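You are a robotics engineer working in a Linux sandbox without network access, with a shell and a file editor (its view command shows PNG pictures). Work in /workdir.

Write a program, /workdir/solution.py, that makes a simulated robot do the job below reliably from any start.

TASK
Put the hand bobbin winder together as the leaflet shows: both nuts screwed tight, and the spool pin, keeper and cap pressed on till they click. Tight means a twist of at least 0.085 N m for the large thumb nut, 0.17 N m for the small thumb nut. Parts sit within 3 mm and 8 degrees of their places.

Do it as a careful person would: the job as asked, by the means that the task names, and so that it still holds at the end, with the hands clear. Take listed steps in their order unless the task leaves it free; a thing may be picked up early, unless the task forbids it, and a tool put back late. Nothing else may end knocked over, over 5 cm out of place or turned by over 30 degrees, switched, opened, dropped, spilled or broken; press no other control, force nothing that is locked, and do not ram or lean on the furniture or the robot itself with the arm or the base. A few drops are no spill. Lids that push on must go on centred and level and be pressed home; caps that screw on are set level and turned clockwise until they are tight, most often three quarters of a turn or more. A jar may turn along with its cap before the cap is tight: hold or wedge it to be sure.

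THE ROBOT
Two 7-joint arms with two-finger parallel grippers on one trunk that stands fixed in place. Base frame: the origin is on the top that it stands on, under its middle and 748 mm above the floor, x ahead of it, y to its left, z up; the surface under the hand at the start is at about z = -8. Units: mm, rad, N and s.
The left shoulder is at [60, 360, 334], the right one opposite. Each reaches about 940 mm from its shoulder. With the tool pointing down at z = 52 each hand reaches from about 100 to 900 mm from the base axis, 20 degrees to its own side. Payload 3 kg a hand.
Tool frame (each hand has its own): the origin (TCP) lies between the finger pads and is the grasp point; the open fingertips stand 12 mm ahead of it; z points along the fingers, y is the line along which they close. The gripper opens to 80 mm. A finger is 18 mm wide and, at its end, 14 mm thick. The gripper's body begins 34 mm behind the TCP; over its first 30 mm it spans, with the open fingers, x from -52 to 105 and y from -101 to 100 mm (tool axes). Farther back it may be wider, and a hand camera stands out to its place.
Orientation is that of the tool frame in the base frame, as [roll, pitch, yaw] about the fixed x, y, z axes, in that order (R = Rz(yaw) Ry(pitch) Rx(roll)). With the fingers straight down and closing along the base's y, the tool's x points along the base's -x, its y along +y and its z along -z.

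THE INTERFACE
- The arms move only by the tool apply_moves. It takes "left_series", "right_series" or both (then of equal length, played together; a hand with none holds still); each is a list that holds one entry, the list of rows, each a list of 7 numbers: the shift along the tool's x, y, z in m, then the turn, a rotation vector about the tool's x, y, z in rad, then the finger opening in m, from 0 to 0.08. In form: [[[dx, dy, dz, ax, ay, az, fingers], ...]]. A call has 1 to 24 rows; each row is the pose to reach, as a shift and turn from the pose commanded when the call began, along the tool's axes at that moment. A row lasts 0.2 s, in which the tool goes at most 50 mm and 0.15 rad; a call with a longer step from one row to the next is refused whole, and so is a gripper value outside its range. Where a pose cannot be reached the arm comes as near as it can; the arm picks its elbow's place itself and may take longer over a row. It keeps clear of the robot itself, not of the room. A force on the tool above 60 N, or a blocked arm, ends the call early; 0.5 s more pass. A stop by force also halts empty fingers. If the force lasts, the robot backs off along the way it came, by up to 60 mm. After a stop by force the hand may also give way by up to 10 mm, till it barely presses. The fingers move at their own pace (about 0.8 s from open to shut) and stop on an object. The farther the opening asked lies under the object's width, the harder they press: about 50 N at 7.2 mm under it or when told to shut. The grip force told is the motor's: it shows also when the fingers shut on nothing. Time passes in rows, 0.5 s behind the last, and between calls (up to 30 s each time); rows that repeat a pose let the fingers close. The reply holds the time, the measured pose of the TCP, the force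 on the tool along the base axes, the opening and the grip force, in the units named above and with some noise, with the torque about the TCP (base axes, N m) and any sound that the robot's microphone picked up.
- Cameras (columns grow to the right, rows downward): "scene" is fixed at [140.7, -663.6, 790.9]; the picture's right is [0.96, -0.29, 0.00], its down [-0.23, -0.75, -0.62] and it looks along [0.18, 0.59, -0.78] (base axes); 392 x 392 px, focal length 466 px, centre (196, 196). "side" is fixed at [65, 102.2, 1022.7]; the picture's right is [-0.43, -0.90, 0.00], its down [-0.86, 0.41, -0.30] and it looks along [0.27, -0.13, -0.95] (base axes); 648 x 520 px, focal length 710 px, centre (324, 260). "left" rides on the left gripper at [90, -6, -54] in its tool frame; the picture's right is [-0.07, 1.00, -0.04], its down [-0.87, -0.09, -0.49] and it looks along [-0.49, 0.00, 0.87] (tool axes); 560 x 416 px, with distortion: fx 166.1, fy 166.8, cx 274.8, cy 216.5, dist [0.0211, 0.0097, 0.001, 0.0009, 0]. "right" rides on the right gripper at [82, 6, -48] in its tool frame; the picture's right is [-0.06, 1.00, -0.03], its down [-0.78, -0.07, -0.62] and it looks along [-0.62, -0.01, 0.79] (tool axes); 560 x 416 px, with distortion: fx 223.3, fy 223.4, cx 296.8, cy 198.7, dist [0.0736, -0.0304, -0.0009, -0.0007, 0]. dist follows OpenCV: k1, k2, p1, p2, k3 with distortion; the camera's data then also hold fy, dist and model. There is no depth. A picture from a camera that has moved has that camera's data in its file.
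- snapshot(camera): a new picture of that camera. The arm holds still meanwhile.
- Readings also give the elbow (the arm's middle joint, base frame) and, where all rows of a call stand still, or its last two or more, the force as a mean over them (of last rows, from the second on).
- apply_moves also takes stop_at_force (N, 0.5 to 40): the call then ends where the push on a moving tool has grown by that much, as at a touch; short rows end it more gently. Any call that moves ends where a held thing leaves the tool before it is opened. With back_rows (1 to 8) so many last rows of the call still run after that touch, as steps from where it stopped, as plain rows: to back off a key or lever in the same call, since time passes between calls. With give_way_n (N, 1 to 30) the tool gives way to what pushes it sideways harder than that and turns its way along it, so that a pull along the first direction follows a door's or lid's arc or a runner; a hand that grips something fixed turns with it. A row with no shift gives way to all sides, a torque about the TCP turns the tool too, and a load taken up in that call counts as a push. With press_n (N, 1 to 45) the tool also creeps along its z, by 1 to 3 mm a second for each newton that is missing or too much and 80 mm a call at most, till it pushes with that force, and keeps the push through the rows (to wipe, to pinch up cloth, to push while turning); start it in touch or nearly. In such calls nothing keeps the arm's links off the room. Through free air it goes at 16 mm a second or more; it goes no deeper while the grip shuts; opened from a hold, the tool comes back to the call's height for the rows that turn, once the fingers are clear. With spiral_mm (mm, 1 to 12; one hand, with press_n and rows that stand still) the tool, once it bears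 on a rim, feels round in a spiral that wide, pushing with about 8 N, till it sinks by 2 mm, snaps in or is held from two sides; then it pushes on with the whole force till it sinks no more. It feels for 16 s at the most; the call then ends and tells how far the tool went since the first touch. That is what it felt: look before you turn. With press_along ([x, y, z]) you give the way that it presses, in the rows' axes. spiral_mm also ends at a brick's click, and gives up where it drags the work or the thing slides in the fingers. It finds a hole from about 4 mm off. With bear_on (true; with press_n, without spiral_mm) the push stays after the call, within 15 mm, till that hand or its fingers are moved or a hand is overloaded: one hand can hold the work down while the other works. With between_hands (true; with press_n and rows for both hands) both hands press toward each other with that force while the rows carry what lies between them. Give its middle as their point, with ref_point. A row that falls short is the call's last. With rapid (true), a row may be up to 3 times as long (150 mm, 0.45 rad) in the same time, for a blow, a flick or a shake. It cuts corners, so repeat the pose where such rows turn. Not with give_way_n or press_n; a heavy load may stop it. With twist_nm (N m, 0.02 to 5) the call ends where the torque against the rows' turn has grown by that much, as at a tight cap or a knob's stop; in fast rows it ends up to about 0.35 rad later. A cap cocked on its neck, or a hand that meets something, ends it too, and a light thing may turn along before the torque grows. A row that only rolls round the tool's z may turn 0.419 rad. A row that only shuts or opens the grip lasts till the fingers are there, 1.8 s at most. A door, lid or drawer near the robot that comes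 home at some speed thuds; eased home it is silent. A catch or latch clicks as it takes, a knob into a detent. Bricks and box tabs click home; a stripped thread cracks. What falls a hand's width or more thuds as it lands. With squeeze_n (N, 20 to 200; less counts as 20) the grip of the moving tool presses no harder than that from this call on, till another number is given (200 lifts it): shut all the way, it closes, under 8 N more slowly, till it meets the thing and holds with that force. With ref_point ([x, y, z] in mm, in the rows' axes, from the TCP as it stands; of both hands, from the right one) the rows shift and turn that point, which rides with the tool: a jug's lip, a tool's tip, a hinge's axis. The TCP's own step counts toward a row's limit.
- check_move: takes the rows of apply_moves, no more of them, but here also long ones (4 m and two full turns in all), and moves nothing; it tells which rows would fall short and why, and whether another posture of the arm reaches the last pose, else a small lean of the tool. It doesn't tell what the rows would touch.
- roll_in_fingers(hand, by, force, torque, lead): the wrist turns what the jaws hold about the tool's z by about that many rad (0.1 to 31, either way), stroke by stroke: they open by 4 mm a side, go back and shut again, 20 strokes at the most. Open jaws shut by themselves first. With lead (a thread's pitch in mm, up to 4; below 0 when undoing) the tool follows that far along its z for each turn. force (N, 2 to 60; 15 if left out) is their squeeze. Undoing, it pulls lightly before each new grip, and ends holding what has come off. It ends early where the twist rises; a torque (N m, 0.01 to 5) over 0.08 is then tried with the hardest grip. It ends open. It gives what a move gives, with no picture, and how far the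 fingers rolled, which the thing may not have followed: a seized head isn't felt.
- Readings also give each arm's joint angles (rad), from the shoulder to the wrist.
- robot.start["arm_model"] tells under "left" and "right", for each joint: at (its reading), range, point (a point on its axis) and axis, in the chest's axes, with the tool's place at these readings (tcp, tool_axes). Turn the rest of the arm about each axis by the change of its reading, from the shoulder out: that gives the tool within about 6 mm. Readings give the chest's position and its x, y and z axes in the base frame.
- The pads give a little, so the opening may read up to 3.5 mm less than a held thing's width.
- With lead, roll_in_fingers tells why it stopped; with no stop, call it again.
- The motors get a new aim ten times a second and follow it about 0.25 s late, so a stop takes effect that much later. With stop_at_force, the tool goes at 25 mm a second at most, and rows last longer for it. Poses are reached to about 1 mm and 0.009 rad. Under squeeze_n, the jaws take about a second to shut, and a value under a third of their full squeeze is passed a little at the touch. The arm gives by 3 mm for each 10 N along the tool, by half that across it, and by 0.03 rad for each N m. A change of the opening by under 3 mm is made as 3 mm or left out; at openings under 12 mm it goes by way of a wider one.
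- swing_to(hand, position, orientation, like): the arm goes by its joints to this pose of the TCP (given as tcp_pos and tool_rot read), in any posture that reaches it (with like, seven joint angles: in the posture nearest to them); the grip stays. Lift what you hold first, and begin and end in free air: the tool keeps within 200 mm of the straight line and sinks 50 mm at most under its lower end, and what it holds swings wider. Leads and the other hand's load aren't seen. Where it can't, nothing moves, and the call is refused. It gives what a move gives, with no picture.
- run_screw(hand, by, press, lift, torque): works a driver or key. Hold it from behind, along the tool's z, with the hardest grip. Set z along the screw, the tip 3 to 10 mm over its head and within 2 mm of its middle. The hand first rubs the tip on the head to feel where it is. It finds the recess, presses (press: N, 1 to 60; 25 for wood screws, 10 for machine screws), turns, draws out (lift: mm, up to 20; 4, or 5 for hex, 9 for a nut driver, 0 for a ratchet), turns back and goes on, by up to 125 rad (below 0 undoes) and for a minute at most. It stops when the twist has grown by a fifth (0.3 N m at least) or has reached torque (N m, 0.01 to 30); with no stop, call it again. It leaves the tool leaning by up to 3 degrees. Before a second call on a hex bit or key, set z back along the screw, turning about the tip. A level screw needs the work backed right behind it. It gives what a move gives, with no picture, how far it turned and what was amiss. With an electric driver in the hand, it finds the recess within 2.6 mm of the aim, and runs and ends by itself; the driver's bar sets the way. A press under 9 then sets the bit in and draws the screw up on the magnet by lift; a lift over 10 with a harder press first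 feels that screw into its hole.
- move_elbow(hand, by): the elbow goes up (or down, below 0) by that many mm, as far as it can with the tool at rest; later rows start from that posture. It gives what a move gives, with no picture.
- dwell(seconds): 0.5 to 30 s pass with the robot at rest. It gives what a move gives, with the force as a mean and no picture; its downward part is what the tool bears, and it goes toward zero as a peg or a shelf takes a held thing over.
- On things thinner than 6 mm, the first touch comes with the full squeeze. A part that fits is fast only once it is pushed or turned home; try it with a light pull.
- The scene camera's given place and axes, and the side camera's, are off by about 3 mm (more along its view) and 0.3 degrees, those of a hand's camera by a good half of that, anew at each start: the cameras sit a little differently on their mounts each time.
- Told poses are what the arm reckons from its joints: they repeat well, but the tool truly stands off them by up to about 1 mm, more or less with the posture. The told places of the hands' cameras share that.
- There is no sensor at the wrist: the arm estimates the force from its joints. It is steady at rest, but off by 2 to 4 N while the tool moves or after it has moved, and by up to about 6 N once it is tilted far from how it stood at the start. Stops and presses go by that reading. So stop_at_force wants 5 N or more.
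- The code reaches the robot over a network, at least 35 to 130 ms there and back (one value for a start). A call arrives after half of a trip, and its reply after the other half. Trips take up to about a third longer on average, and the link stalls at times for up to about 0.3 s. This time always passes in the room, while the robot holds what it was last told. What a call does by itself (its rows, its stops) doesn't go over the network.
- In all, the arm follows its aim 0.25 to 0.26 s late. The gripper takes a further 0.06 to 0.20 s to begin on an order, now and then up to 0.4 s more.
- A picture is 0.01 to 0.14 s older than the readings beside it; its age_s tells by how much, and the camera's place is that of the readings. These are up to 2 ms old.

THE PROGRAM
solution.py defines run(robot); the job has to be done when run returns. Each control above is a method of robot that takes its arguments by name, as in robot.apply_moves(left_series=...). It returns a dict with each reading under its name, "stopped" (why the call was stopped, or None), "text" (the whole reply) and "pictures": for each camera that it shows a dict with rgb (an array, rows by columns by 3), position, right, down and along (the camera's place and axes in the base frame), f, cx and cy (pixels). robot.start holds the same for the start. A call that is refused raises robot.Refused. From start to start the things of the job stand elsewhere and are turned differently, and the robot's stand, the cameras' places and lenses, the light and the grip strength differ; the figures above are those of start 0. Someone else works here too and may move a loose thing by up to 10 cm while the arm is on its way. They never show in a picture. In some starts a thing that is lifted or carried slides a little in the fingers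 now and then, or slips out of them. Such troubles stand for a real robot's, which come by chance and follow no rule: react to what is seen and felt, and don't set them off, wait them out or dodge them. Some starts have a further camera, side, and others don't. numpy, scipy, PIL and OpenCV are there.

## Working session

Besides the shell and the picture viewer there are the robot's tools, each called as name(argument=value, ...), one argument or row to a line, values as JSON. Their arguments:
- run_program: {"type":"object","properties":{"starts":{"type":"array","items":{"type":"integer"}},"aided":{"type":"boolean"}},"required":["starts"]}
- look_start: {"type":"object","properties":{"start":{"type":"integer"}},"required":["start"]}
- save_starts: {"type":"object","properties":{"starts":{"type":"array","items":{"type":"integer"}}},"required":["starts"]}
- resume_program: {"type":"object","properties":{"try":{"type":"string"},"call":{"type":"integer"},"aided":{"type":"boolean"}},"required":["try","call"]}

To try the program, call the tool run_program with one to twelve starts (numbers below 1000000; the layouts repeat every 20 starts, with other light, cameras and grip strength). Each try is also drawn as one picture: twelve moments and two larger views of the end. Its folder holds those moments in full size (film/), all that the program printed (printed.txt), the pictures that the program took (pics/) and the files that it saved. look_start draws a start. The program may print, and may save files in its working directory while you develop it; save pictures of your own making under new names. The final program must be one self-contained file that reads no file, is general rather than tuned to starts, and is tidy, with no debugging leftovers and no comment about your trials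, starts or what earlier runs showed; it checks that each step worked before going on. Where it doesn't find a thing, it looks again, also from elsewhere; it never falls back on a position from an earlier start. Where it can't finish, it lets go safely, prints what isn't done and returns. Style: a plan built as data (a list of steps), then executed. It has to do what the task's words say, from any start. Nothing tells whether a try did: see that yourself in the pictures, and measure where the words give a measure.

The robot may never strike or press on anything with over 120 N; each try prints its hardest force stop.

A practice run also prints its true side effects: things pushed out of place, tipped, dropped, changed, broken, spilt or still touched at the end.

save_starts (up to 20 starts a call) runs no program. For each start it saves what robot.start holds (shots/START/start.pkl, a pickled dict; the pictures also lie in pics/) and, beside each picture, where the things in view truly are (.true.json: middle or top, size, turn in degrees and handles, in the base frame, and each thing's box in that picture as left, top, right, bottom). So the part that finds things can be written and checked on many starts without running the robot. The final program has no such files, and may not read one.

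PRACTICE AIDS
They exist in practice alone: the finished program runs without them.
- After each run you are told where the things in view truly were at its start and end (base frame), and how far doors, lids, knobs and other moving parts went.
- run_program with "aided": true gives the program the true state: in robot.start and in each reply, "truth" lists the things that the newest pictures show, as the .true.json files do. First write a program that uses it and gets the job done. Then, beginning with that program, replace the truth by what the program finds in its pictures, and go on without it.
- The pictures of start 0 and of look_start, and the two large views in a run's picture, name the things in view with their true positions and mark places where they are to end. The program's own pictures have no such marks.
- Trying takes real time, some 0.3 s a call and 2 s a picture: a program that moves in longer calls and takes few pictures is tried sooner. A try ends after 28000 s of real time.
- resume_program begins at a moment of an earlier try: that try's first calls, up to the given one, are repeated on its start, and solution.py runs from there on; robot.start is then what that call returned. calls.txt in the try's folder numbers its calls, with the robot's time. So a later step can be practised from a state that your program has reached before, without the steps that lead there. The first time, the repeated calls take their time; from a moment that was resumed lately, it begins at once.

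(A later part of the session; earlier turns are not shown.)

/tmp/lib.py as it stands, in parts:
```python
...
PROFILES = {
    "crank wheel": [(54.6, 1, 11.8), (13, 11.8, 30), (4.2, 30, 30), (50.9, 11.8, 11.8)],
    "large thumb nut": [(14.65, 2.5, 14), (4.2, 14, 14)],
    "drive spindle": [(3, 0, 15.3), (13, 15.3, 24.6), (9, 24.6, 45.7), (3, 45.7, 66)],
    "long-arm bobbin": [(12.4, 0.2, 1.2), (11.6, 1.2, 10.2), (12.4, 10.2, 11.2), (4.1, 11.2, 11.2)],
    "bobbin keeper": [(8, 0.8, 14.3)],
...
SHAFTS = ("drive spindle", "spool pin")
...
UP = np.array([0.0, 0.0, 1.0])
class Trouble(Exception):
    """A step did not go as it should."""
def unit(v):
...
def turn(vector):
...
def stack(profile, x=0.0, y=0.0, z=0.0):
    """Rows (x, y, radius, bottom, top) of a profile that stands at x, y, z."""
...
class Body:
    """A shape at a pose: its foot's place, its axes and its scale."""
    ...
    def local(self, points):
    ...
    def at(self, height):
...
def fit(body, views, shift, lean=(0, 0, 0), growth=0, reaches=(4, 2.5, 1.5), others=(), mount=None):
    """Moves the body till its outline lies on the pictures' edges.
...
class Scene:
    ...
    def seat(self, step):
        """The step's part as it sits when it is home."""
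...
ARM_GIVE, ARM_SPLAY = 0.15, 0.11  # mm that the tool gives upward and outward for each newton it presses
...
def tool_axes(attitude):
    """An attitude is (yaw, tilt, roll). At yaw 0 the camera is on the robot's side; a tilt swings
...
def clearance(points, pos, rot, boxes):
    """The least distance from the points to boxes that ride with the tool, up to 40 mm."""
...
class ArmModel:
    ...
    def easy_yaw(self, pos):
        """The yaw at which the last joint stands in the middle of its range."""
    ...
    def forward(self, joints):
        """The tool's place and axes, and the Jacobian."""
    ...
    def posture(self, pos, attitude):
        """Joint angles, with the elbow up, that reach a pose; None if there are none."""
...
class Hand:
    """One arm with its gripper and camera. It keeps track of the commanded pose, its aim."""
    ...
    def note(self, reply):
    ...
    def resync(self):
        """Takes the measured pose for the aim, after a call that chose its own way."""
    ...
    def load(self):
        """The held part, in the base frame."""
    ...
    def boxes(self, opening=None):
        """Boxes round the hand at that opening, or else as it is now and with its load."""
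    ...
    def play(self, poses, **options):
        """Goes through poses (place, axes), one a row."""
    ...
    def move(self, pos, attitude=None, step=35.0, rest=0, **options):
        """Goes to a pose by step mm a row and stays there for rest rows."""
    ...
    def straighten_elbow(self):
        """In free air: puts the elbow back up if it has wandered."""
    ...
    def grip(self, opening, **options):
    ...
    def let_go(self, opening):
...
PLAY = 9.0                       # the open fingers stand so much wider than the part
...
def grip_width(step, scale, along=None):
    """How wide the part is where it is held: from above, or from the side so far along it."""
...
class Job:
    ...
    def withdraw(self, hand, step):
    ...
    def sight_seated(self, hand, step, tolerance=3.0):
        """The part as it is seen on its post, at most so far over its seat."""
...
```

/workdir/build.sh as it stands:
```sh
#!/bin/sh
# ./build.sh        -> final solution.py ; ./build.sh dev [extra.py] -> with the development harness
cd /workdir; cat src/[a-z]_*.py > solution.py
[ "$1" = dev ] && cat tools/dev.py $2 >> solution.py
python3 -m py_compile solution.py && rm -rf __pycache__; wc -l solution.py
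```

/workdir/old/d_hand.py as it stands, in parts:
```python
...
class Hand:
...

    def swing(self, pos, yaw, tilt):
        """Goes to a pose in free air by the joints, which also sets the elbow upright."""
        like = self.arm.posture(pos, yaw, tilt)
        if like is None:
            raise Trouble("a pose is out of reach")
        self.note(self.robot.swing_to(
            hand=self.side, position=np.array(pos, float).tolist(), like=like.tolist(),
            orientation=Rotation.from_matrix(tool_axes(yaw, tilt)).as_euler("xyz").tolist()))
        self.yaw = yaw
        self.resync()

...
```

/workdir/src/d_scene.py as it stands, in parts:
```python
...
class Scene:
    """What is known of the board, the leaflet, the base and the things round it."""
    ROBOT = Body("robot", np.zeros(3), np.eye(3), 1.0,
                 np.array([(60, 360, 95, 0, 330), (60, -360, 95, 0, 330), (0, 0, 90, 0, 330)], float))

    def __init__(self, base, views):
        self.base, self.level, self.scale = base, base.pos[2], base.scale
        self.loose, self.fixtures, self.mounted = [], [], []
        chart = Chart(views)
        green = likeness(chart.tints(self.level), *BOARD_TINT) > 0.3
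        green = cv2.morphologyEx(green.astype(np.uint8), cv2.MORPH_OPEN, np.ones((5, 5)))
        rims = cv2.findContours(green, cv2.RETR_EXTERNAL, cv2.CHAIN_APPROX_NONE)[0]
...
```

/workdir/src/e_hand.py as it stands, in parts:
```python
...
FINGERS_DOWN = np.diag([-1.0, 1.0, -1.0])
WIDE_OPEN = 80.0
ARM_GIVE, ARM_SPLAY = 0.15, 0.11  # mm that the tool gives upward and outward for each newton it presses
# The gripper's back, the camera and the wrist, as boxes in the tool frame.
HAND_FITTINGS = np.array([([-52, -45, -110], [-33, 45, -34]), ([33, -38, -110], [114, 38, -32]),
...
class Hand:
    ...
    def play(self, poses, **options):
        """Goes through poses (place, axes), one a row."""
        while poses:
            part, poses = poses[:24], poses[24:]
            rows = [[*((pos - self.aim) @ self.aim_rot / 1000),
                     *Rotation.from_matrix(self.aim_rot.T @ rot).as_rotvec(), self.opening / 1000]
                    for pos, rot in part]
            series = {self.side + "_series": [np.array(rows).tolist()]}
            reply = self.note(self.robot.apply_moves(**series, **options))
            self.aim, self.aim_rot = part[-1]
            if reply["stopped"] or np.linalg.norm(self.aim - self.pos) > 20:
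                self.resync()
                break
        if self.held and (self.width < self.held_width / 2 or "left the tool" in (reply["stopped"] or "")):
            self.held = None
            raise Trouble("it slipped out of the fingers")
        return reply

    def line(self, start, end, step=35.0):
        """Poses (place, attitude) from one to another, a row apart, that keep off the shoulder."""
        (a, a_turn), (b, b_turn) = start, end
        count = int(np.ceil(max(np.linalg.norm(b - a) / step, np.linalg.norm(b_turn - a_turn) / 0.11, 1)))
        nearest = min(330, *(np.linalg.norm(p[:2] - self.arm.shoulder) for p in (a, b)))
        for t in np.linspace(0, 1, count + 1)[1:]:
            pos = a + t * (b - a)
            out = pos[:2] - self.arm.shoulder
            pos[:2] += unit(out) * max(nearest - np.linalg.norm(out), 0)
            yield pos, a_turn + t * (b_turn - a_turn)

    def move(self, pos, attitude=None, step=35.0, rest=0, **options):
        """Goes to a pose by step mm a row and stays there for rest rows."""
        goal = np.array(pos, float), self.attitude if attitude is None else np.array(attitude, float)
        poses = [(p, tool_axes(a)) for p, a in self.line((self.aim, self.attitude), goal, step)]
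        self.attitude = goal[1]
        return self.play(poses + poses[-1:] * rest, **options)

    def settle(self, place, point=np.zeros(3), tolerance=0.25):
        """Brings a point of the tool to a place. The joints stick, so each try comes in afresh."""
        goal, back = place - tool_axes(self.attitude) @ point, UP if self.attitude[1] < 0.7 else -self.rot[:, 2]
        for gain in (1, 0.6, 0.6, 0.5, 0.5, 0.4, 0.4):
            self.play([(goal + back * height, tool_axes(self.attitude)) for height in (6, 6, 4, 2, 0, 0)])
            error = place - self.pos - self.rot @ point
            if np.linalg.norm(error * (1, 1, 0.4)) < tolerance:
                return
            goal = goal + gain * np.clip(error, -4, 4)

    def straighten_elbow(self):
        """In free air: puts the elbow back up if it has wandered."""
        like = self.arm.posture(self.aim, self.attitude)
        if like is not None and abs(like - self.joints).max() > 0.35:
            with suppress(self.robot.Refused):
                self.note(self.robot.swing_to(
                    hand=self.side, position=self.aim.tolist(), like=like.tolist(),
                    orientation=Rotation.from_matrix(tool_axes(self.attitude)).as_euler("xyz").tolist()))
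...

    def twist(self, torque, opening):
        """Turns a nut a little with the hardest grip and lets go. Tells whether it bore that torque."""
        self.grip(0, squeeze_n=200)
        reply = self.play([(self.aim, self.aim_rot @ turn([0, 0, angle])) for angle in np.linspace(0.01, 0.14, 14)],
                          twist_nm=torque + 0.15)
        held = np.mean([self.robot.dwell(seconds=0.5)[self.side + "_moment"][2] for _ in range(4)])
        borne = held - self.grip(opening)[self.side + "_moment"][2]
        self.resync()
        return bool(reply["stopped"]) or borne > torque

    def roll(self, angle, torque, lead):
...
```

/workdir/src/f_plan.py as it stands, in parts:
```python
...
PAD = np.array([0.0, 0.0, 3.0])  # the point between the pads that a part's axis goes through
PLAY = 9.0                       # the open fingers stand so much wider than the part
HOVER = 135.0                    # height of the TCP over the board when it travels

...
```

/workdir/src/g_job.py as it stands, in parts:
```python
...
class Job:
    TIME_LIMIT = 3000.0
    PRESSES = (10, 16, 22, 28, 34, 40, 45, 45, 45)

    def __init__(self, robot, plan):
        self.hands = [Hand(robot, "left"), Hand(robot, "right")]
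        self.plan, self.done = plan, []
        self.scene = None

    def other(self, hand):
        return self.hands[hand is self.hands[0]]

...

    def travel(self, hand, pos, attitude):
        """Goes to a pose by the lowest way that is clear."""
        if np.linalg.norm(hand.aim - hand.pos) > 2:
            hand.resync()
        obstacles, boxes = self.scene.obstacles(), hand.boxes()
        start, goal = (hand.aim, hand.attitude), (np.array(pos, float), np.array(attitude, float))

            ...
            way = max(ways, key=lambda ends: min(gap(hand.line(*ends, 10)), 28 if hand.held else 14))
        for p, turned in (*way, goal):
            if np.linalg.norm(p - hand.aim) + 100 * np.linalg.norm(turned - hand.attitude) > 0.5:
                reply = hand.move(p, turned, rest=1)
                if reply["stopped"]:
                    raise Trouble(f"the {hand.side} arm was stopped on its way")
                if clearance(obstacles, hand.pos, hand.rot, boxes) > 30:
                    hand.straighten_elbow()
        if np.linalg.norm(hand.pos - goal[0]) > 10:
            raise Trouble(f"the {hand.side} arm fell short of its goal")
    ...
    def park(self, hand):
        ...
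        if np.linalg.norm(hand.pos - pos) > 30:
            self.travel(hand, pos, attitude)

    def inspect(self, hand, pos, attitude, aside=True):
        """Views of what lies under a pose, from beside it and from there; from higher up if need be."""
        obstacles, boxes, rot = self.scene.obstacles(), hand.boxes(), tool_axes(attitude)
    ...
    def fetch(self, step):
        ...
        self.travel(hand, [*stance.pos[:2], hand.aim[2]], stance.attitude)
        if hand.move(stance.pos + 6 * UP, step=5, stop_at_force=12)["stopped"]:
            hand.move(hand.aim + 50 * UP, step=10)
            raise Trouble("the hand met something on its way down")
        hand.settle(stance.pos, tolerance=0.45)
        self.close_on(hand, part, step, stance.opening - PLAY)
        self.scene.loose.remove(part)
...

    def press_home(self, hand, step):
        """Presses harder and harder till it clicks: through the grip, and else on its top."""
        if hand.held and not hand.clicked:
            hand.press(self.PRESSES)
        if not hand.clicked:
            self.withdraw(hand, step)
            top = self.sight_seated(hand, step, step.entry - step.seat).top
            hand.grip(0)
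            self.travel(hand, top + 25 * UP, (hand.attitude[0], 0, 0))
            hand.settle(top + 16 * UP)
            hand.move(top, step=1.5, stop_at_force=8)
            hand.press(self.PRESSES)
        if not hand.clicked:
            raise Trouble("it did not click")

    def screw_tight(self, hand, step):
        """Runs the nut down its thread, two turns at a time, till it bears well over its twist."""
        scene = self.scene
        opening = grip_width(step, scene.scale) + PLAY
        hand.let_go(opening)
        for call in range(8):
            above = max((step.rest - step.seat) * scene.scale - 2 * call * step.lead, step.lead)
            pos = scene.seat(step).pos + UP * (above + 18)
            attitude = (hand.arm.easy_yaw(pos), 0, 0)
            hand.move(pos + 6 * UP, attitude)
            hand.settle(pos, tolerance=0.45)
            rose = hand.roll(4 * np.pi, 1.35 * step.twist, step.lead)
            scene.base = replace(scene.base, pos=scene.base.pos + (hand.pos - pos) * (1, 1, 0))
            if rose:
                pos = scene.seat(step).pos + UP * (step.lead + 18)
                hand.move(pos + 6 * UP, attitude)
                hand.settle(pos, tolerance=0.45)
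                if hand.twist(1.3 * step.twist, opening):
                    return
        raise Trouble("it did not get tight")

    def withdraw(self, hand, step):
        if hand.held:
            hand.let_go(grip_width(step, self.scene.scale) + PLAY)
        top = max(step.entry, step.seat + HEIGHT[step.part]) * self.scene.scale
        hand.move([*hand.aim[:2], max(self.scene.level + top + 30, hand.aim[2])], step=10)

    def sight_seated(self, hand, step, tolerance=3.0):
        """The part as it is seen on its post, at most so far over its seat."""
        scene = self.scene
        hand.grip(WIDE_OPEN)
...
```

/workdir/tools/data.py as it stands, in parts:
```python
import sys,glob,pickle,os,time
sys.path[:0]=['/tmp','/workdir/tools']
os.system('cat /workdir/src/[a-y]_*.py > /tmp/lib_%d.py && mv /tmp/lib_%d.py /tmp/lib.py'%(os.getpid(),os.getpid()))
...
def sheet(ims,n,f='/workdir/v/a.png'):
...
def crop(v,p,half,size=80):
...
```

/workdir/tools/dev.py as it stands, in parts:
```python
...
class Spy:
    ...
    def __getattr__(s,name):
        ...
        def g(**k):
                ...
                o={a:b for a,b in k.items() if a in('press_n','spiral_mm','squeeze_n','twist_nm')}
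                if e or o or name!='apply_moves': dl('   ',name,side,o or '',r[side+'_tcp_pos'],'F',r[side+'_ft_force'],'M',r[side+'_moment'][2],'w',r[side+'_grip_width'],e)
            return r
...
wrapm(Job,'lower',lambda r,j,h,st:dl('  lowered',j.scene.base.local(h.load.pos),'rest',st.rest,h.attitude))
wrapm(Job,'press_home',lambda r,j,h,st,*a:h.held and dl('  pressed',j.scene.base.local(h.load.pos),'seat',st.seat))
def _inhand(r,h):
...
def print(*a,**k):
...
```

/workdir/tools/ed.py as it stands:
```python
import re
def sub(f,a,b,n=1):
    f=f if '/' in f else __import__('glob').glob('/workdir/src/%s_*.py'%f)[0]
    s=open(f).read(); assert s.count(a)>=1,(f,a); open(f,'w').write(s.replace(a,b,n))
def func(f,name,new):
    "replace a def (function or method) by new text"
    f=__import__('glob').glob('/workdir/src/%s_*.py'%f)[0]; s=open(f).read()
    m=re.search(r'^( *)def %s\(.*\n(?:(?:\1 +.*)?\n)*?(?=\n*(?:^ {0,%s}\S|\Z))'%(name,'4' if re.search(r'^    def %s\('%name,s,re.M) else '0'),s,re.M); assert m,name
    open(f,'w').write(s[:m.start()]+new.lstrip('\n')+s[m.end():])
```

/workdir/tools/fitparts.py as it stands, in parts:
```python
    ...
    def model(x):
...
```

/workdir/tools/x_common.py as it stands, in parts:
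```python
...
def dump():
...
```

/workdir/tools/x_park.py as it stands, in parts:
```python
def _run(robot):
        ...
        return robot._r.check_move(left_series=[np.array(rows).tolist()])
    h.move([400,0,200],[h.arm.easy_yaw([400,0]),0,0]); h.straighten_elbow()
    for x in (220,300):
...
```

```bash
cd /workdir
python3 - <<'E'
import sys; sys.path.insert(0,'/workdir/tools')
from ed import *
sub('d',"(60, 360, 95, 0, 330), (60, -360, 95, 0, 330)","(60, 360, 108, 0, 330), (60, -360, 108, 0, 330)")
sub('e',"ARM_GIVE, ARM_SPLAY = 0.15, 0.11","ARM_GIVE, ARM_SPLAY = 0.44, 0.11")
sub('e','''        if self.held and (self.width < self.held_width / 2 or "left the tool" in (reply["stopped"] or "")):
            self.held = None
            raise Trouble("it slipped out of the fingers")
        return reply
''','''        if self.held and (self.width < self.held_width / 2 or "left the tool" in (reply["stopped"] or "")):
            self.check_hold()
        return reply

    def check_hold(self):
        """After a slip, the fingers either have the part by a thinner piece above, or have lost it."""
        held, self.held = self.held, None
        self.grip(0)
        tips = held.local([0, 0, 12])[2]
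        for r, low, high in PROFILES[held.name]:
            if high > max(low, tips) and -3.5 < self.width - 2 * r * held.scale < 1.5 and self.width > 2:
                self.held, self.held_width = replace(held, pos=held.at(min(tips - low, 0))), self.width
                return
        self.grip(self.held_width + PLAY)
        raise Trouble("it slipped out of the fingers")
''')
sub('e','''        return self.play(poses + poses[-1:] * rest, **options)
''','''        reply = self.play(poses + poses[-1:] * rest, **options)
        return self.move(*goal, step, rest, **options) if "left the tool" in (reply["stopped"] or "") else reply
''')
func('e','settle','''
    def settle(self, place, point=np.zeros(3), tolerance=0.25):
        """Brings a point of the tool to a place; tells whether the way was free.

        The joints stick, so each try comes in afresh.
        """
        goal, back = place - tool_axes(self.attitude) @ point, UP if self.attitude[1] < 0.7 else -self.rot[:, 2]
        for gain in (1, 0.6, 0.6, 0.5, 0.5, 0.4, 0.4):
            poses = [(goal + back * height, tool_axes(self.attitude)) for height in (6, 6, 4, 2, 0, 0)]
            if self.play(poses, stop_at_force=14)["stopped"]:
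                return False
            error = place - self.pos - self.rot @ point
            if np.linalg.norm(error * (1, 1, 0.4)) < tolerance:
                break
            goal = goal + gain * np.clip(error, -4, 4)
        return True
''')
func('e','straighten_elbow','''
    def swing(self, like):
        """Changes to the posture nearest to those joint angles. The tool strays on the way."""
        if like is not None and abs(like - self.joints).max() > 0.35:
            with suppress(self.robot.Refused):
                self.note(self.robot.swing_to(
                    hand=self.side, position=self.aim.tolist(), like=like.tolist(),
                    orientation=Rotation.from_matrix(tool_axes(self.attitude)).as_euler("xyz").tolist()))
                self.resync()
''')
sub('e',"WIDE_OPEN = 80.0\n","WIDE_OPEN = 80.0\nPLAY = 9.0  # the open fingers stand so much wider than a part\n")
sub('f',"PLAY = 9.0                       # the open fingers stand so much wider than the part\n","")
func('e','press','''
    def press(self, forces, depth=np.inf):
        """Pushes straight down with one force after the other, till it clicks or has sunk so deep, and eases off."""
        place, start = self.pos.copy(), self.aim.copy()
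        outward = np.r_[unit(place[:2] - self.arm.shoulder), 0]
        for force, growth in zip(forces, np.diff([0, *forces])):
            aim = self.aim + 0.5 * (place - self.pos) * (1, 1, 0) - ARM_SPLAY * growth * outward
            reply = self.play([(aim, self.aim_rot)] * 6, press_n=force, press_along=(-self.aim_rot[2]).tolist())
            if self.clicked or reply["stopped"] or place[2] - self.pos[2] > depth:
                break
        self.aim[2] = self.pos[2] - ARM_GIVE * reply[self.side + "_ft_force"][2]
        self.move([*start[:2], self.pos[2]], step=3, rest=1)
        self.resync()
''')
func('e','twist','''
    def twist(self, torque, opening):
        """Turns a nut a little with the hardest grip and lets go. Tells whether the twist rose to the torque."""
        self.grip(0, squeeze_n=200)
        reply = self.play([(self.aim, self.aim_rot @ turn([0, 0, angle])) for angle in np.linspace(0.01, 0.24, 24)],
                          twist_nm=torque)
        self.grip(opening)
        self.resync()
        return bool(reply["stopped"])
''')
func('e','roll','''
    def roll(self, angle, squeeze, torque, lead):
        """Turns what lies between the fingers. Tells after what angle the twist rose to the torque, if it did."""
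        reply = self.note(self.robot.roll_in_fingers(hand=self.side, by=angle, force=squeeze, torque=torque, lead=lead))
        self.opening = self.width
        self.resync()
        rolled = re.search(r"fingers rolled: ([\\d.]+)", reply["text"])
        return float(rolled[1]) if rolled and "rose to the torque" in reply["text"] else None
''')
sub('g','''        for p, turned in (*way, goal):
            if np.linalg.norm(p - hand.aim) + 100 * np.linalg.norm(turned - hand.attitude) > 0.5:
                reply = hand.move(p, turned, rest=1)
                if reply["stopped"]:
                    raise Trouble(f"the {hand.side} arm was stopped on its way")
                if clearance(obstacles, hand.pos, hand.rot, boxes) > 30:
                    hand.straighten_elbow()
''','''        self.straighten_elbow(hand, obstacles)
        for p, turned in (*way, goal):
            if np.linalg.norm(p - hand.aim) + 100 * np.linalg.norm(turned - hand.attitude) > 0.5:
                if hand.move(p, turned, rest=1)["stopped"]:
                    raise Trouble(f"the {hand.side} arm was stopped on its way")
                self.straighten_elbow(hand, obstacles)
''')
sub('g','''    def travel(self''','''    def straighten_elbow(self, hand, obstacles):
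        """Puts a wandered elbow back up, where the hand has room to stray meanwhile."""
        like = hand.arm.posture(hand.aim, hand.attitude)
        if like is not None:
            way = [hand.arm.forward(joints)[:2] for joints in np.linspace(hand.joints, like, 7)]
            if all(pos[2] > self.scene.level + 90 and clearance(obstacles, pos, rot, hand.boxes()) > 30
                   for pos, rot in way):
                hand.swing(like)

    def travel(self''')
sub('g','''            self.travel(hand, pos, attitude)

    def inspect''','''            self.travel(hand, pos, attitude)
        hand.swing(self.ELBOW_BACK)

    def inspect''')
sub('g','''            hand.straighten_elbow()
''','''            hand.swing(hand.arm.posture(hand.aim, hand.attitude))
''')
sub('g',"    PRESSES = (10, 16, 22, 28, 34, 40, 45, 45, 45)\n","    PRESSES = (10, 14, 18, 22, 26, 30, 34, 38, 42, 45, 45, 45)\n    ELBOW_BACK = np.array([0.55, -0.95, -1.1, 2.55, -0.85, 1.3, 0.25])  # leaves the other arm the most room\n")
func('g','press_home','''
    def press_home(self, hand, step):
        """Presses harder and harder till it clicks: through the grip, and else on its top.

        A short part is pushed only lightly through the grip, since sliding fingers would strike what is under it.
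        """
        if hand.held and not hand.clicked:
            room = hand.load.pos[2] - self.scene.seat(step).pos[2]
            hand.press(self.PRESSES if step.part in SHAFTS else self.PRESSES[:2], depth=room + 3)
        for _ in range(2):
            if not hand.clicked:
                self.withdraw(hand, step)
                top = self.sight_seated(hand, step, step.entry - step.seat).top
                hand.grip(0, squeeze_n=200)
                self.travel(hand, top + 25 * UP, (hand.attitude[0], 0, 0))
                hand.settle(top + 16 * UP)
                hand.move(top, step=1.5, stop_at_force=8)
                hand.press(self.PRESSES, depth=step.entry - step.seat)
        if not hand.clicked:
            raise Trouble("it did not click")
''')
func('g','screw_tight','''
    def screw_tight(self, hand, step):
        """Runs the nut down its thread, two turns at a time, till it bears well over its twist.

        A first rise of the twist is confirmed with the hardest grip, or else by a second rise at once.
        """
        def straddle(above):
            pos = scene.seat(step).pos + UP * (above + 18)
            attitude = (hand.arm.easy_yaw(pos), 0, 0)
            hand.move([*pos[:2], max(pos[2] + 6, hand.aim[2])], attitude)
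            if hand.move(pos + 6 * UP, step=5, stop_at_force=12)["stopped"] or not hand.settle(pos, tolerance=0.45):
                raise Trouble("the fingers do not get round it")
            return pos

        scene, risen = self.scene, False
        opening = grip_width(step, scene.scale) + PLAY
        hand.let_go(opening)
        for call in range(9):
            pos = straddle(max((step.rest - step.seat) * scene.scale - 2 * call * step.lead, step.lead))
            rolled = hand.roll(4 * np.pi, 15 if call < 4 else 24, 1.35 * step.twist, step.lead)
            scene.base = replace(scene.base, pos=scene.base.pos + (hand.pos - pos) * (1, 1, 0))
            if rolled is not None:
                if risen and rolled < 1.5:
                    return
                straddle(step.lead)
                if hand.twist(1.3 * step.twist + 0.15, opening):
                    return
            risen = rolled is not None
        raise Trouble("it did not get tight")
''')
sub('g','''        if hand.move(stance.pos + 6 * UP, step=5, stop_at_force=12)["stopped"]:
            hand.move(hand.aim + 50 * UP, step=10)
            raise Trouble("the hand met something on its way down")
        hand.settle(stance.pos, tolerance=0.45)
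''','''        hand.descend(stance.pos)
''')
sub('g','''            attitude = (hand.arm.easy_yaw(pos), 0, 0)
            hand.move([*pos[:2], max(pos[2] + 6, hand.aim[2])], attitude)
            if hand.move(pos + 6 * UP, step=5, stop_at_force=12)["stopped"] or not hand.settle(pos, tolerance=0.45):
                raise Trouble("the fingers do not get round it")
''','''            hand.move([*pos[:2], max(pos[2] + 6, hand.aim[2])], (hand.arm.easy_yaw(pos), 0, 0))
            hand.descend(pos)
''')
sub('e','''    def swing(self''','''    def descend(self, pos):
        """Brings the open fingers down round a part."""
        if self.move(pos + 6 * UP, step=5, stop_at_force=12)["stopped"] or not self.settle(pos, tolerance=0.45):
            raise Trouble("the hand met something on its way down")

    def swing(self''')
E
grep -h "roll_in\|twist_nm" runs/015_start49/dev.txt runs/015_start51/dev.txt | sed 's/apply_moves //; s/  */ /g; s/F \[[^]]*\]//' | cut -c1-170
```

```text
 248 #127 roll_in_fingers right [317.0, -134.6, 88.4]  M 0.07 w 42.5 fingers rolled: 12.566 | strokes: 6
 306 #131 roll_in_fingers right [316.8, -134.8, 85.4]  M 0.05 w 42.5 fingers rolled: 12.566 | strokes: 6
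 349 #134 roll_in_fingers right [316.8, -134.4, 84.6]  M 0.15 w 42.5 fingers rolled: 6.737 | strokes: 5 | stopped: the twist at the wrist rose to the torque asked for
 355 #138 right {'twist_nm': 0.2605} [316.8, -134.2, 85.0]  M 0.24 w 26.5 stopped in row 5 (right hand): the torque grew by the amount asked; the commanded pose is now th
 766 #392 roll_in_fingers right [268.1, -12.5, 83.4]  M 0.05 w 37.4 fingers rolled: 12.566 | strokes: 5
 820 #396 roll_in_fingers right [268.0, -13.6, 81.5]  M 0.13 w 37.4 fingers rolled: 12.566 | strokes: 5
 890 #404 roll_in_fingers right [267.7, -13.3, 78.7]  M 0.01 w 37.4 fingers rolled: 11.537 | strokes: 6 | stopped: the twist at the wrist rose to the torque asked for
 901 #408 right {'twist_nm': 0.371} [267.8, -13.3, 80.4]  M 0.38 w 23.1 
 975 #418 roll_in_fingers right [267.1, -13.1, 80.0]  M 0.05 w 37.4 fingers rolled: 7.156 | strokes: 7 | stopped: the twist at the wrist rose to the torque asked for
 984 #422 right {'twist_nm': 0.371} [267.3, -12.8, 80.0]  M -0.24 w 22.8 stopped in row 4 (right hand): the torque grew by the amount asked; the commanded pose is now the
 239 #127 roll_in_fingers right [346.5, -47.6, 83.8]  M -0.11 w 41.8 fingers rolled: 12.566 | strokes: 5
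 291 #131 roll_in_fingers right [346.5, -47.6, 81.5]  M 0.11 w 41.8 fingers rolled: 12.566 | strokes: 5
 352 #135 roll_in_fingers right [346.6, -47.8, 80.1]  M -0.14 w 41.8 fingers rolled: 11.956 | strokes: 6 | stopped: the twist at the wrist rose to the torque asked for
 361 #139 right {'twist_nm': 0.2605} [346.3, -47.8, 81.2]  M 0.25 w 25.8 stopped in row 4 (right hand): the torque grew by the amount asked; the commanded pose is now the
 809 #403 roll_in_fingers left [308.0, 75.1, 79.3]  M 0.04 w 35.6 fingers rolled: 12.566 | strokes: 5
 861 #408 roll_in_fingers left [306.6, 76.4, 76.6]  M 0.1 w 35.6 fingers rolled: 12.566 | strokes: 5
 913 #413 roll_in_fingers left [305.5, 77.4, 75.8]  M 0.11 w 35.6 fingers rolled: 12.566 | strokes: 5
 952 #418 roll_in_fingers left [305.9, 76.6, 77.5]  M 0.1 w 36.2 fingers rolled: 4.485 | strokes: 4 | stopped: the twist at the wrist rose to the torque asked for
 964 #422 left {'twist_nm': 0.371} [305.9, 76.6, 75.1]  M 0.2 w 22.2 
1000 #430 roll_in_fingers left [305.8, 77.0, 77.2]  M 0.08 w 36.4 fingers rolled: 4.922 | strokes: 4 | stopped: the twist at the wrist rose to the torque asked for
1012 #434 left {'twist_nm': 0.371} [305.8, 77.2, 75.7]  M 0.16 w 22.2 
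1076 #444 roll_in_fingers left [306.0, 77.2, 77.1]  M 0.09 w 35.6 fingers rolled: 7.278 | strokes: 7 | stopped: the twist at the wrist rose to the torque asked for
1086 #448 left {'twist_nm': 0.371} [305.9, 77.3, 75.3]  M 0.23 w 22.2 stopped in row 11 (left hand): the torque grew by the amount asked; the commanded pose is now the me
```

```bash
cd /workdir && ls tools runs | tr '\n' ' ' | cut -c1-1500; echo; sed -n '/^def _run/,$p' runs/014_*/solution.py | head -50; grep -v "^ *[0-9]* #[0-9]*     " runs/014_*/dev.txt | cut -c1-200 | tail -30
```

```text
runs: 002_start4 003_start4 004_start24 005_start24 006_start4 007_start0 008_start0 009_start21 009_start22 009_start23 009_start25 009_start26 009_start27 010_start28 010_start29 010_start30 010_start31 010_start32 010_start33 010_start34 010_start35 010_start36 010_start37 010_start38 010_start39 011_start21 011_start22 011_start25 011_start28 012_start21 012_start22 012_start25 012_start28 012_start30 012_start33 013_start21 013_start26 013_start31 014_start21 015_start40 015_start41 015_start42 015_start43 015_start44 015_start45 015_start46 015_start47 015_start48 015_start49 015_start50 015_start51 016_start45 017_start45 018_start45 019_start45  tools: cam.py data.py dev.py e1.py e2.py e3.py e4.py ed.py fitbase.py fitparts.py ik0.py lib0.py reg.py tr.py vis0.py x1.py x2.py x3.py x_common.py x_park.py 
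```

```bash
cd /workdir && sed -n '/pickle.dump(\[(n/,$p' runs/014_*/solution.py | tail -n +2 | cut -c1-220 | head -40; tail -5 runs/014_*/dev.txt | cut -c1-200;  grep -n "truth" tools/dev.py | head -3 | cut -c1-100
```

```text
def run(robot):
    h=min([Hand(robot,s) for s in('left','right')],key=lambda h:h.pos[2])
    def st():
        m=np.array([robot.dwell(seconds=0.5)[h.side+'_moment'][2] for _ in range(2)]); r=robot.snapshot(camera=h.side)
        r2=robot.snapshot(camera='scene')
        T={t['name']:t for t in r['truth']+r2['truth']}
        return '%s w %.1f yaw %.1f'%(m,h.width,np.degrees(np.arctan2(h.rot[1,0],h.rot[0,0])))+str([T[n]['yaw'] for n in('large thumb nut','small thumb nut','crank wheel','winder base') if n in T])
    print(st()); h.grip(0,squeeze_n=200); print(st())
    for k in range(9):
        h.play([(h.aim,h.aim_rot@turn([0,0,0.05]))]*2); print(st())
    h.grip(42); print('open',st())
6:LOG=[]; _F=open('dev.txt','w'); _S=dict(t=0,n=0,truth=[])
17:            if r.get('truth'): _S['truth']=r['truth']
33:    T=[t for t in _S['truth'] if t['name']==name]
```

```bash
cd /workdir && cat > tools/x_nut.py <<'E'
def run(robot):
    h=min([Hand(robot,s) for s in('left','right')],key=lambda h:h.pos[2])
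    def st(m=None):
        r=robot.snapshot(camera=h.side); r2=robot.snapshot(camera='scene')
        T={t['name']:t for t in r['truth']+r2['truth']}
        return '%s/%.2f y%.0f '%(m,r2[h.side+'_moment'][2],np.degrees(np.arctan2(h.rot[1,0],h.rot[0,0])))+str([int(T[n]['yaw']) for n in('small thumb nut','winder base') if n in T])+'%s'%(T['small thumb nut']['foot_top_z'] if m is None else '')
    def tw(a): 
        n=int(abs(a)/0.05)+1
        return h.play([(h.aim,h.aim_rot@turn([0,0,x])) for x in np.linspace(a/n,a,n)])[h.side+'_moment'][2]
    print(st())
    for steps in ([0.1]*7,[0.35]*4,[0.35]*4):
        h.grip(0,squeeze_n=200); print('grip',st(),h.width, ' | '.join(st(tw(a)) for a in steps))
        h.grip(38); print('open',st()); tw(-1.4)
    for f in (15,25):
        r=h.note(robot.roll_in_fingers(hand=h.side,by=2.0,force=f,torque=0.23,lead=1.0)); print(r['text'][-110:].replace('\n','|'),st())
E
./build.sh dev tools/x_nut.py; sed -n 421p runs/015_start44/calls.txt;  sed -n 418p runs/015_start51/calls.txt
```

```text
1552 solution.py
421 966.8 s roll_in_fingers
418 951.8 s roll_in_fingers
```

resume_program(
  try="015_start44",
  call=421,
  aided=true,
)

```text
start 44: the program crashed; ended at 967 s after 2 calls; force stops 2, the hardest at 64 N; side effects: the hand isn't clear of handwinder tension nut; picture: runs/020_start44/film.png
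truly, at the start (base frame, mm): crank wheel middle [492.0, -90.0, 28.0], turned -133.0 degrees; drive spindle middle [478.0, 149.0, 42.0], turned 17.0 degrees; long-arm bobbin middle [302.0, -272.0, 15.0], turned 26.0 degrees; tension disc middle [394.0, 303.0, 24.0], turned -98.0 degrees; tension disc middle [396.0, 372.0, 24.0], turned -91.0 degrees; tension spring middle [525.0, -300.0, 17.0], turned 72.0 degrees; large spool middle [512.0, 78.0, 40.0], turned 179.0 degrees; large thumb nut middle [313.0, -149.0, 16.0], turned -14.0 degrees; bobbin keeper middle [449.0, 437.0, 17.0], turned 13.0 degrees; small thumb nut middle [411.0, 416.0, 16.0], turned 30.0 degrees; spool pin middle [327.0, 337.0, 22.0], turned 148.0 degrees; spool cap middle [527.0, -199.0, 18.0], turned -155.0 degrees; bobbin winder leaflet middle [664.0, 43.0, 132.0], turned -91.0 degrees; project board middle [389.0, 49.0, 14.0], turned -91.0 degrees
truly, at the end (base frame, mm): crank wheel middle [357.0, 0.0, 62.0], turned -45.0 degrees; drive spindle middle [330.0, 62.0, 64.0], turned 19.0 degrees; long-arm bobbin middle [330.0, 62.0, 81.0], turned 70.0 degrees; tension disc middle [323.0, 129.0, 51.0], turned -129.0 degrees; tension disc middle [323.0, 129.0, 46.0], turned -100.0 degrees; tension spring middle [323.0, 127.0, 61.0], turned 88.0 degrees; large spool middle [512.0, 78.0, 40.0], turned 179.0 degrees; large thumb nut middle [357.0, 0.0, 81.0], turned 115.0 degrees; bobbin keeper middle [330.0, 62.0, 94.0], turned -57.0 degrees; small thumb nut middle [323.0, 129.0, 76.0], turned -130.0 degrees; spool pin middle [328.0, 340.0, 22.0], turned 99.0 degrees; spool cap middle [527.0, -199.0, 18.0], turned -155.0 degrees; winder base middle [354.0, 49.0, 48.0], turned -91.0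 degrees; project board middle [389.0, 49.0, 14.0], turned -91.0 degrees; bobbin winder leaflet middle [664.0, 43.0, 132.0], turned -91.0 degrees; laundry tub middle [569.0, -860.0, 34.0], turned -87.0 degrees
Traceback (most recent call last):
  File "solution.py", line 1547, in run
    print(st())
          ~~^^
  File "solution.py", line 1543, in st
    return '%s/%.2f y%.0f '%(m,r2[h.side+'_moment'][2],np.degrees(np.arctan2(h.rot[1,0],h.rot[0,0])))+str([int(T[n]['yaw']) for n in('small thumb nut','winder base') if n in T])+'%s'%(T['small thumb nut']['foot_top_z'] if m is None else '')
                               ~~^^^^^^^^^^^^^^^^^^
KeyError: 'left_moment'
```

resume_program(
  try="015_start51",
  call=418,
  aided=true,
)

```text
start 51: the program crashed; ended at 952 s after 2 calls; force stops 0; side effects: the hand isn't clear of handwinder spring; picture: runs/021_start51/film.png
truly, at the start (base frame, mm): crank wheel middle [437.0, -207.0, 17.0], turned 68.0 degrees; drive spindle middle [385.0, 155.0, 31.0], turned -146.0 degrees; long-arm bobbin middle [414.0, 263.0, 5.0], turned 30.0 degrees; tension disc middle [371.0, 246.0, 14.0], turned 111.0 degrees; tension disc middle [370.0, 312.0, 14.0], turned 108.0 degrees; tension spring middle [379.0, 377.0, 8.0], turned -133.0 degrees; large spool middle [488.0, 99.0, 29.0], turned 63.0 degrees; large thumb nut middle [469.0, -389.0, 7.0], turned 128.0 degrees; bobbin keeper middle [511.0, -379.0, 7.0], turned 20.0 degrees; small thumb nut middle [293.0, -149.0, 7.0], turned 106.0 degrees; spool pin middle [480.0, 356.0, 12.0], turned -21.0 degrees; spool cap middle [308.0, -342.0, 8.0], turned -139.0 degrees; bobbin winder leaflet middle [650.0, 6.0, 123.0], turned -89.0 degrees; project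 board middle [375.0, 1.0, 4.0], turned -89.0 degrees; winder base middle [342.0, 0.0, 37.0], turned -89.0 degrees
truly, at the end (base frame, mm): crank wheel middle [345.0, -45.0, 50.0], turned 140.0 degrees; drive spindle middle [316.0, 13.0, 52.0], turned -120.0 degrees; long-arm bobbin middle [316.0, 13.0, 68.0], turned -18.0 degrees; tension disc middle [306.0, 76.0, 35.0], turned 117.0 degrees; tension disc middle [306.0, 77.0, 40.0], turned 137.0 degrees; tension spring middle [306.0, 77.0, 50.0], turned -138.0 degrees; large spool middle [488.0, 99.0, 29.0], turned 63.0 degrees; large thumb nut middle [345.0, -45.0, 68.0], turned -162.0 degrees; bobbin keeper middle [316.0, 13.0, 81.0], turned 89.0 degrees; small thumb nut middle [306.0, 77.0, 64.0], turned 62.0 degrees; spool pin middle [480.0, 354.0, 12.0], turned -62.0 degrees; spool cap middle [308.0, -342.0, 8.0], turned -139.0 degrees; winder base middle [340.0, 2.0, 37.0], turned -88.0 degrees; project board middle [375.0, 1.0, 4.0], turned -89.0 degrees; bobbin winder leaflet middle [650.0, 6.0, 123.0], turned -89.0 degrees
Traceback (most recent call last):
  File "solution.py", line 1547, in run
    print(st())
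          ~~^^
  File "solution.py", line 1543, in st
    return '%s/%.2f y%.0f '%(m,r2[h.side+'_moment'][2],np.degrees(np.arctan2(h.rot[1,0],h.rot[0,0])))+str([int(T[n]['yaw']) for n in('small thumb nut','winder base') if n in T])+'%s'%(T['small thumb nut']['foot_top_z'] if m is None else '')
                               ~~^^^^^^^^^^^^^^^^^^
KeyError: 'left_moment'
```

```bash
cd /workdir && sed -i "s/r2\[h.side+'_moment'\]\[2\]/robot.dwell(seconds=0.5)[h.side+'_moment'][2]/" tools/x_nut.py && ./build.sh dev tools/x_nut.py
```

```text
1552 solution.py
```

resume_program(
  try="015_start44",
  call=421,
  aided=true,
)

```text
start 44: the program ran to its end; ended at 1084 s after 101 calls; force stops 0; side effects: the hand isn't clear of handwinder tension nut; picture: runs/022_start44/film.png
truly, at the start (base frame, mm): crank wheel middle [492.0, -90.0, 28.0], turned -133.0 degrees; drive spindle middle [478.0, 149.0, 42.0], turned 17.0 degrees; long-arm bobbin middle [302.0, -272.0, 15.0], turned 26.0 degrees; tension disc middle [394.0, 303.0, 24.0], turned -98.0 degrees; tension disc middle [396.0, 372.0, 24.0], turned -91.0 degrees; tension spring middle [525.0, -300.0, 17.0], turned 72.0 degrees; large spool middle [512.0, 78.0, 40.0], turned 179.0 degrees; large thumb nut middle [313.0, -149.0, 16.0], turned -14.0 degrees; bobbin keeper middle [449.0, 437.0, 17.0], turned 13.0 degrees; small thumb nut middle [411.0, 416.0, 16.0], turned 30.0 degrees; spool pin middle [327.0, 337.0, 22.0], turned 148.0 degrees; spool cap middle [527.0, -199.0, 18.0], turned -155.0 degrees; bobbin winder leaflet middle [664.0, 43.0, 132.0], turned -91.0 degrees; project board middle [389.0, 49.0, 14.0], turned -91.0 degrees
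truly, at the end (base frame, mm): crank wheel middle [357.0, 0.0, 62.0], turned -45.0 degrees; drive spindle middle [330.0, 62.0, 64.0], turned 19.0 degrees; long-arm bobbin middle [330.0, 62.0, 81.0], turned 70.0 degrees; tension disc middle [323.0, 129.0, 51.0], turned -130.0 degrees; tension disc middle [323.0, 129.0, 46.0], turned -101.0 degrees; tension spring middle [323.0, 127.0, 61.0], turned 88.0 degrees; large spool middle [512.0, 78.0, 40.0], turned 179.0 degrees; large thumb nut middle [357.0, 1.0, 81.0], turned 115.0 degrees; bobbin keeper middle [330.0, 62.0, 94.0], turned -57.0 degrees; small thumb nut middle [323.0, 129.0, 76.0], turned -150.0 degrees; spool pin middle [328.0, 340.0, 22.0], turned 99.0 degrees; spool cap middle [527.0, -199.0, 18.0], turned -155.0 degrees; winder base middle [354.0, 50.0, 48.0], turned -91.0 degrees; project board middle [389.0, 49.0, 14.0], turned -91.0 degrees; bobbin winder leaflet middle [664.0, 43.0, 132.0], turned -91.0 degrees; laundry tub middle [569.0, -860.0, 34.0], turned -87.0 degrees
None/0.08 y107 [-130, -91][69.0, 83.0]
grip None/0.09 y107 [-130, -91][69.0, 83.0] 23.4 0.18/0.07 y102 [-135, -91] | 0.21/0.03 y96 [-139, -91] | 0.24/0.03 y91 [-142, -91] | 0.28/0.18 y85 [-143, -91] | 0.05/-0.07 y79 [-143, -91] | 0.15/-0.08 y73 [-143, -91] | 0.14/-0.03 y68 [-144, -91]
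open None/-0.13 y67 [-144, -91][69.0, 83.0]
grip None/-0.12 y147 [-144, -91][69.0, 83.0] 23.0 0.22/-0.12 y128 [-145, -91] | 0.13/-0.19 y108 [-145, -91] | 0.34/0.11 y88 [-146, -91] | 0.01/-0.12 y67 [-147, -91]
open None/-0.17 y67 [-147, -91][69.0, 83.0]
grip None/0.14 y147 [-147, -91][69.0, 83.0] 23.2 0.24/0.06 y128 [-148, -91] | 0.14/0.06 y107 [-148, -91] | 0.17/-0.05 y88 [-149, -91] | 0.04/-0.13 y67 [-150, -91]
open None/-0.14 y67 [-150, -91][69.0, 83.0]
 0.0], [0.0, 1.0, 0.0], [0.0, 0.0, 1.0]]|stops so far: 2, the hardest at 64 N|fingers rolled: 2.007|strokes: 3 None/-0.25 y34 [-150, -91][69.0, 83.0]
 hardest at 64 N|fingers rolled: 0.559|strokes: 2|stopped: the twist at the wrist rose to the torque asked for None/-0.15 y-6 [-150, -91][69.0, 83.0]
```

resume_program(
  try="015_start51",
  call=418,
  aided=true,
)

```text
start 51: the program ran to its end; ended at 1068 s after 101 calls; force stops 0; side effects: the hand isn't clear of handwinder spring; picture: runs/023_start51/film.png
truly, at the start (base frame, mm): crank wheel middle [437.0, -207.0, 17.0], turned 68.0 degrees; drive spindle middle [385.0, 155.0, 31.0], turned -146.0 degrees; long-arm bobbin middle [414.0, 263.0, 5.0], turned 30.0 degrees; tension disc middle [371.0, 246.0, 14.0], turned 111.0 degrees; tension disc middle [370.0, 312.0, 14.0], turned 108.0 degrees; tension spring middle [379.0, 377.0, 8.0], turned -133.0 degrees; large spool middle [488.0, 99.0, 29.0], turned 63.0 degrees; large thumb nut middle [469.0, -389.0, 7.0], turned 128.0 degrees; bobbin keeper middle [511.0, -379.0, 7.0], turned 20.0 degrees; small thumb nut middle [293.0, -149.0, 7.0], turned 106.0 degrees; spool pin middle [480.0, 356.0, 12.0], turned -21.0 degrees; spool cap middle [308.0, -342.0, 8.0],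 turned -139.0 degrees; bobbin winder leaflet middle [650.0, 6.0, 123.0], turned -89.0 degrees; project board middle [375.0, 1.0, 4.0], turned -89.0 degrees; winder base middle [342.0, 0.0, 37.0], turned -89.0 degrees
truly, at the end (base frame, mm): crank wheel middle [345.0, -45.0, 50.0], turned 139.0 degrees; drive spindle middle [316.0, 13.0, 52.0], turned -120.0 degrees; long-arm bobbin middle [316.0, 13.0, 68.0], turned -18.0 degrees; tension disc middle [306.0, 76.0, 35.0], turned 117.0 degrees; tension disc middle [306.0, 77.0, 40.0], turned 137.0 degrees; tension spring middle [306.0, 77.0, 50.0], turned -138.0 degrees; large spool middle [488.0, 99.0, 29.0], turned 63.0 degrees; large thumb nut middle [345.0, -45.0, 68.0], turned -162.0 degrees; bobbin keeper middle [316.0, 13.0, 81.0], turned 89.0 degrees; small thumb nut middle [306.0, 77.0, 64.0], turned 49.0 degrees; spool pin middle [480.0, 354.0, 12.0], turned -62.0 degrees; spool cap middle [308.0, -342.0, 8.0], turned -139.0 degrees; winder base middle [340.0, 2.0, 37.0], turned -88.0 degrees; project board middle [375.0, 1.0, 4.0], turned -89.0 degrees; bobbin winder leaflet middle [650.0, 6.0, 123.0], turned -89.0 degrees
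None/0.12 y1 [62, -88][57.0, 71.0]
grip None/0.06 y1 [62, -88][57.0, 71.0] 22.0 0.44/0.31 y-4 [57, -88] | 0.41/0.21 y-9 [55, -88] | 0.24/0.11 y-15 [55, -88] | 0.38/0.29 y-21 [55, -88] | 0.46/0.17 y-26 [54, -88] | 0.18/0.24 y-32 [52, -88] | 0.35/0.24 y-38 [52, -88]
open None/0.13 y-38 [52, -88][57.0, 71.0]
grip None/0.36 y42 [52, -88][57.0, 71.0] 22.2 0.25/0.12 y22 [52, -88] | 0.27/0.17 y2 [51, -88] | 0.19/0.04 y-18 [51, -88] | 0.4/0.32 y-38 [51, -88]
open None/0.15 y-39 [51, -88][57.0, 71.0]
grip None/0.10 y42 [51, -88][57.0, 71.0] 22.4 0.33/0.27 y22 [50, -88] | 0.34/0.27 y2 [50, -88] | 0.19/0.06 y-18 [50, -88] | 0.27/0.18 y-38 [49, -88]
open None/0.07 y-39 [49, -88][57.0, 71.0]
, 0.1, 334.1]|chest axes: [[1.0, 0.0, 0.0], [0.0, 1.0, 0.0], [0.0, 0.0, 1.0]]|fingers rolled: 2.007|strokes: 2 None/0.07 y-73 [49, -88][57.0, 71.0]
, 0.1, 334.1]|chest axes: [[1.0, 0.0, 0.0], [0.0, 1.0, 0.0], [0.0, 0.0, 1.0]]|fingers rolled: 2.007|strokes: 3 None/0.05 y-66 [49, -88][57.0, 71.0]
```

```bash
cd /workdir
python3 - <<'E'
import sys; sys.path.insert(0,'/workdir/tools')
from ed import *
func('e','twist','''
    def twist(self, angle, torque, opening):
        """Turns a nut with the hardest grip till it bears the torque or the pads slide, and lets go."""
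        self.grip(0, squeeze_n=200)
        self.play([(self.aim, self.aim_rot @ turn([0, 0, angle * row / 24])) for row in range(1, 25)], twist_nm=torque)
        self.grip(opening)
        self.resync()
''')
func('e','roll','''
    def roll(self, angle, squeeze, torque, lead):
        """Turns what lies between the fingers. Tells whether the twist rose to the torque."""
        reply = self.note(self.robot.roll_in_fingers(hand=self.side, by=angle, force=squeeze, torque=torque, lead=lead))
        self.opening = self.width
        self.resync()
        return "rose to the torque" in reply["text"]
''')
func('g','screw_tight','''
    def screw_tight(self, hand, step):
        """Runs the nut down its thread, two turns at a time, till it bears well over its twist; then firms it up."""
        def straddle(above):
            pos = scene.seat(step).pos + UP * (above + step.grip + 12)
            hand.move([*pos[:2], max(pos[2] + 6, hand.aim[2])], (hand.arm.easy_yaw(pos), 0, 0))
            hand.descend(pos)
            return pos

        scene, rises = self.scene, 0
        opening = grip_width(step, scene.scale) + PLAY
        hand.let_go(opening)
        for call, squeeze in enumerate((15, 15, 15, 15, 24, 24, 40, 40, 40)):
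            pos = straddle(max((step.rest - step.seat) * scene.scale - 2 * call * step.lead, step.lead))
            rose = hand.roll(4 * np.pi, squeeze, 1.35 * step.twist, step.lead)
            scene.base = replace(scene.base, pos=scene.base.pos + (hand.pos - pos) * (1, 1, 0))
            rises += rose
            if rose and (call >= 2 or rises >= 2):
                for _ in range(2):
                    straddle(0)
                    hand.twist(1.8 * step.twist, 1.3 * step.twist + 0.18, opening)
                return
        raise Trouble("it did not get tight")
''')
E
./py <<'E'
import re
R=[]
for r in sorted(glob.glob('runs/015_*')):
    if not os.path.exists(r+'/log.pkl'): continue
    L=load(r)
    for l in open(r+'/dev.txt'):
        m=re.search(r'follow (\d+) tension spring.*TRUE-est \[([^\]]*)\]',l)
        if m:
            n,b,V=L[int(m[1])]; R.append((r[-2:],b,V,b.middle+np.array(m[2].split(),float)))
pickle.dump([(r,b.__dict__,[{**v.__dict__,'load':None} for v in V],t) for r,b,V,t in R],open('/tmp/spr.pkl','wb'))
ims=[]
for prof in ([(7.2,1.5,16.4),(5.2,16.4,16.4)],[(7.2,1.5,15.6)],[(7.4,0.8,15.2)],[(7.4,1,15.2),(5.0,15.2,15.2)],[(7.5,1,15.5),(5.5,15.5,15.5)],[(7.5,1,15.5),(4.7,15.5,15.5)]):
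    out=[]
    for r,b,V,t in R:
        g=Body(b.name,t-UP*8*b.scale+[1,1,0],np.eye(3),b.scale,stack(prof)); f,q=fit(g,V,(3,3,0.6))
        out.append('%s %s %.2f'%(r,(t-f.pos)[:2].round(1),q))
    print(prof,*out)
for r,b,V,t in R[:4]:
    for v in V: ims.append(crop(v,t,16,200))
sheet(ims,6)
E
```

```text
[(7.2, 1.5, 16.4), (5.2, 16.4, 16.4)] 44 [-1. -1.] 0.58 45 [ 0.3 -0.1] 0.61 49 [-0.5 -0.5] 0.66 51 [0.3 0.4] 0.65
[(7.2, 1.5, 15.6)] 44 [-1.1 -1.3] 0.59 45 [ 0.4 -0. ] 0.64 49 [-0.6 -0.5] 0.78 51 [0.2 0.5] 0.68
[(7.4, 0.8, 15.2)] 44 [-1.  -1.4] 0.51 45 [-0.2  0.1] 0.54 49 [-0.8 -0.7] 0.63 51 [0.2 0.9] 0.61
[(7.4, 1, 15.2), (5.0, 15.2, 15.2)] 44 [-1.  -1.4] 0.59 45 [0.9 0. ] 0.60 49 [-0.8 -0.7] 0.66 51 [0.2 0.9] 0.64
[(7.5, 1, 15.5), (5.5, 15.5, 15.5)] 44 [-0.9 -1.4] 0.60 45 [1.1 0.3] 0.56 49 [-0.7 -0.7] 0.65 51 [0.2 0.9] 0.52
[(7.5, 1, 15.5), (4.7, 15.5, 15.5)] 44 [-1.1 -1.3] 0.56 45 [1.2 0.1] 0.57 49 [-1.  -0.8] 0.58 51 [-0.7  0.3] 0.46
```

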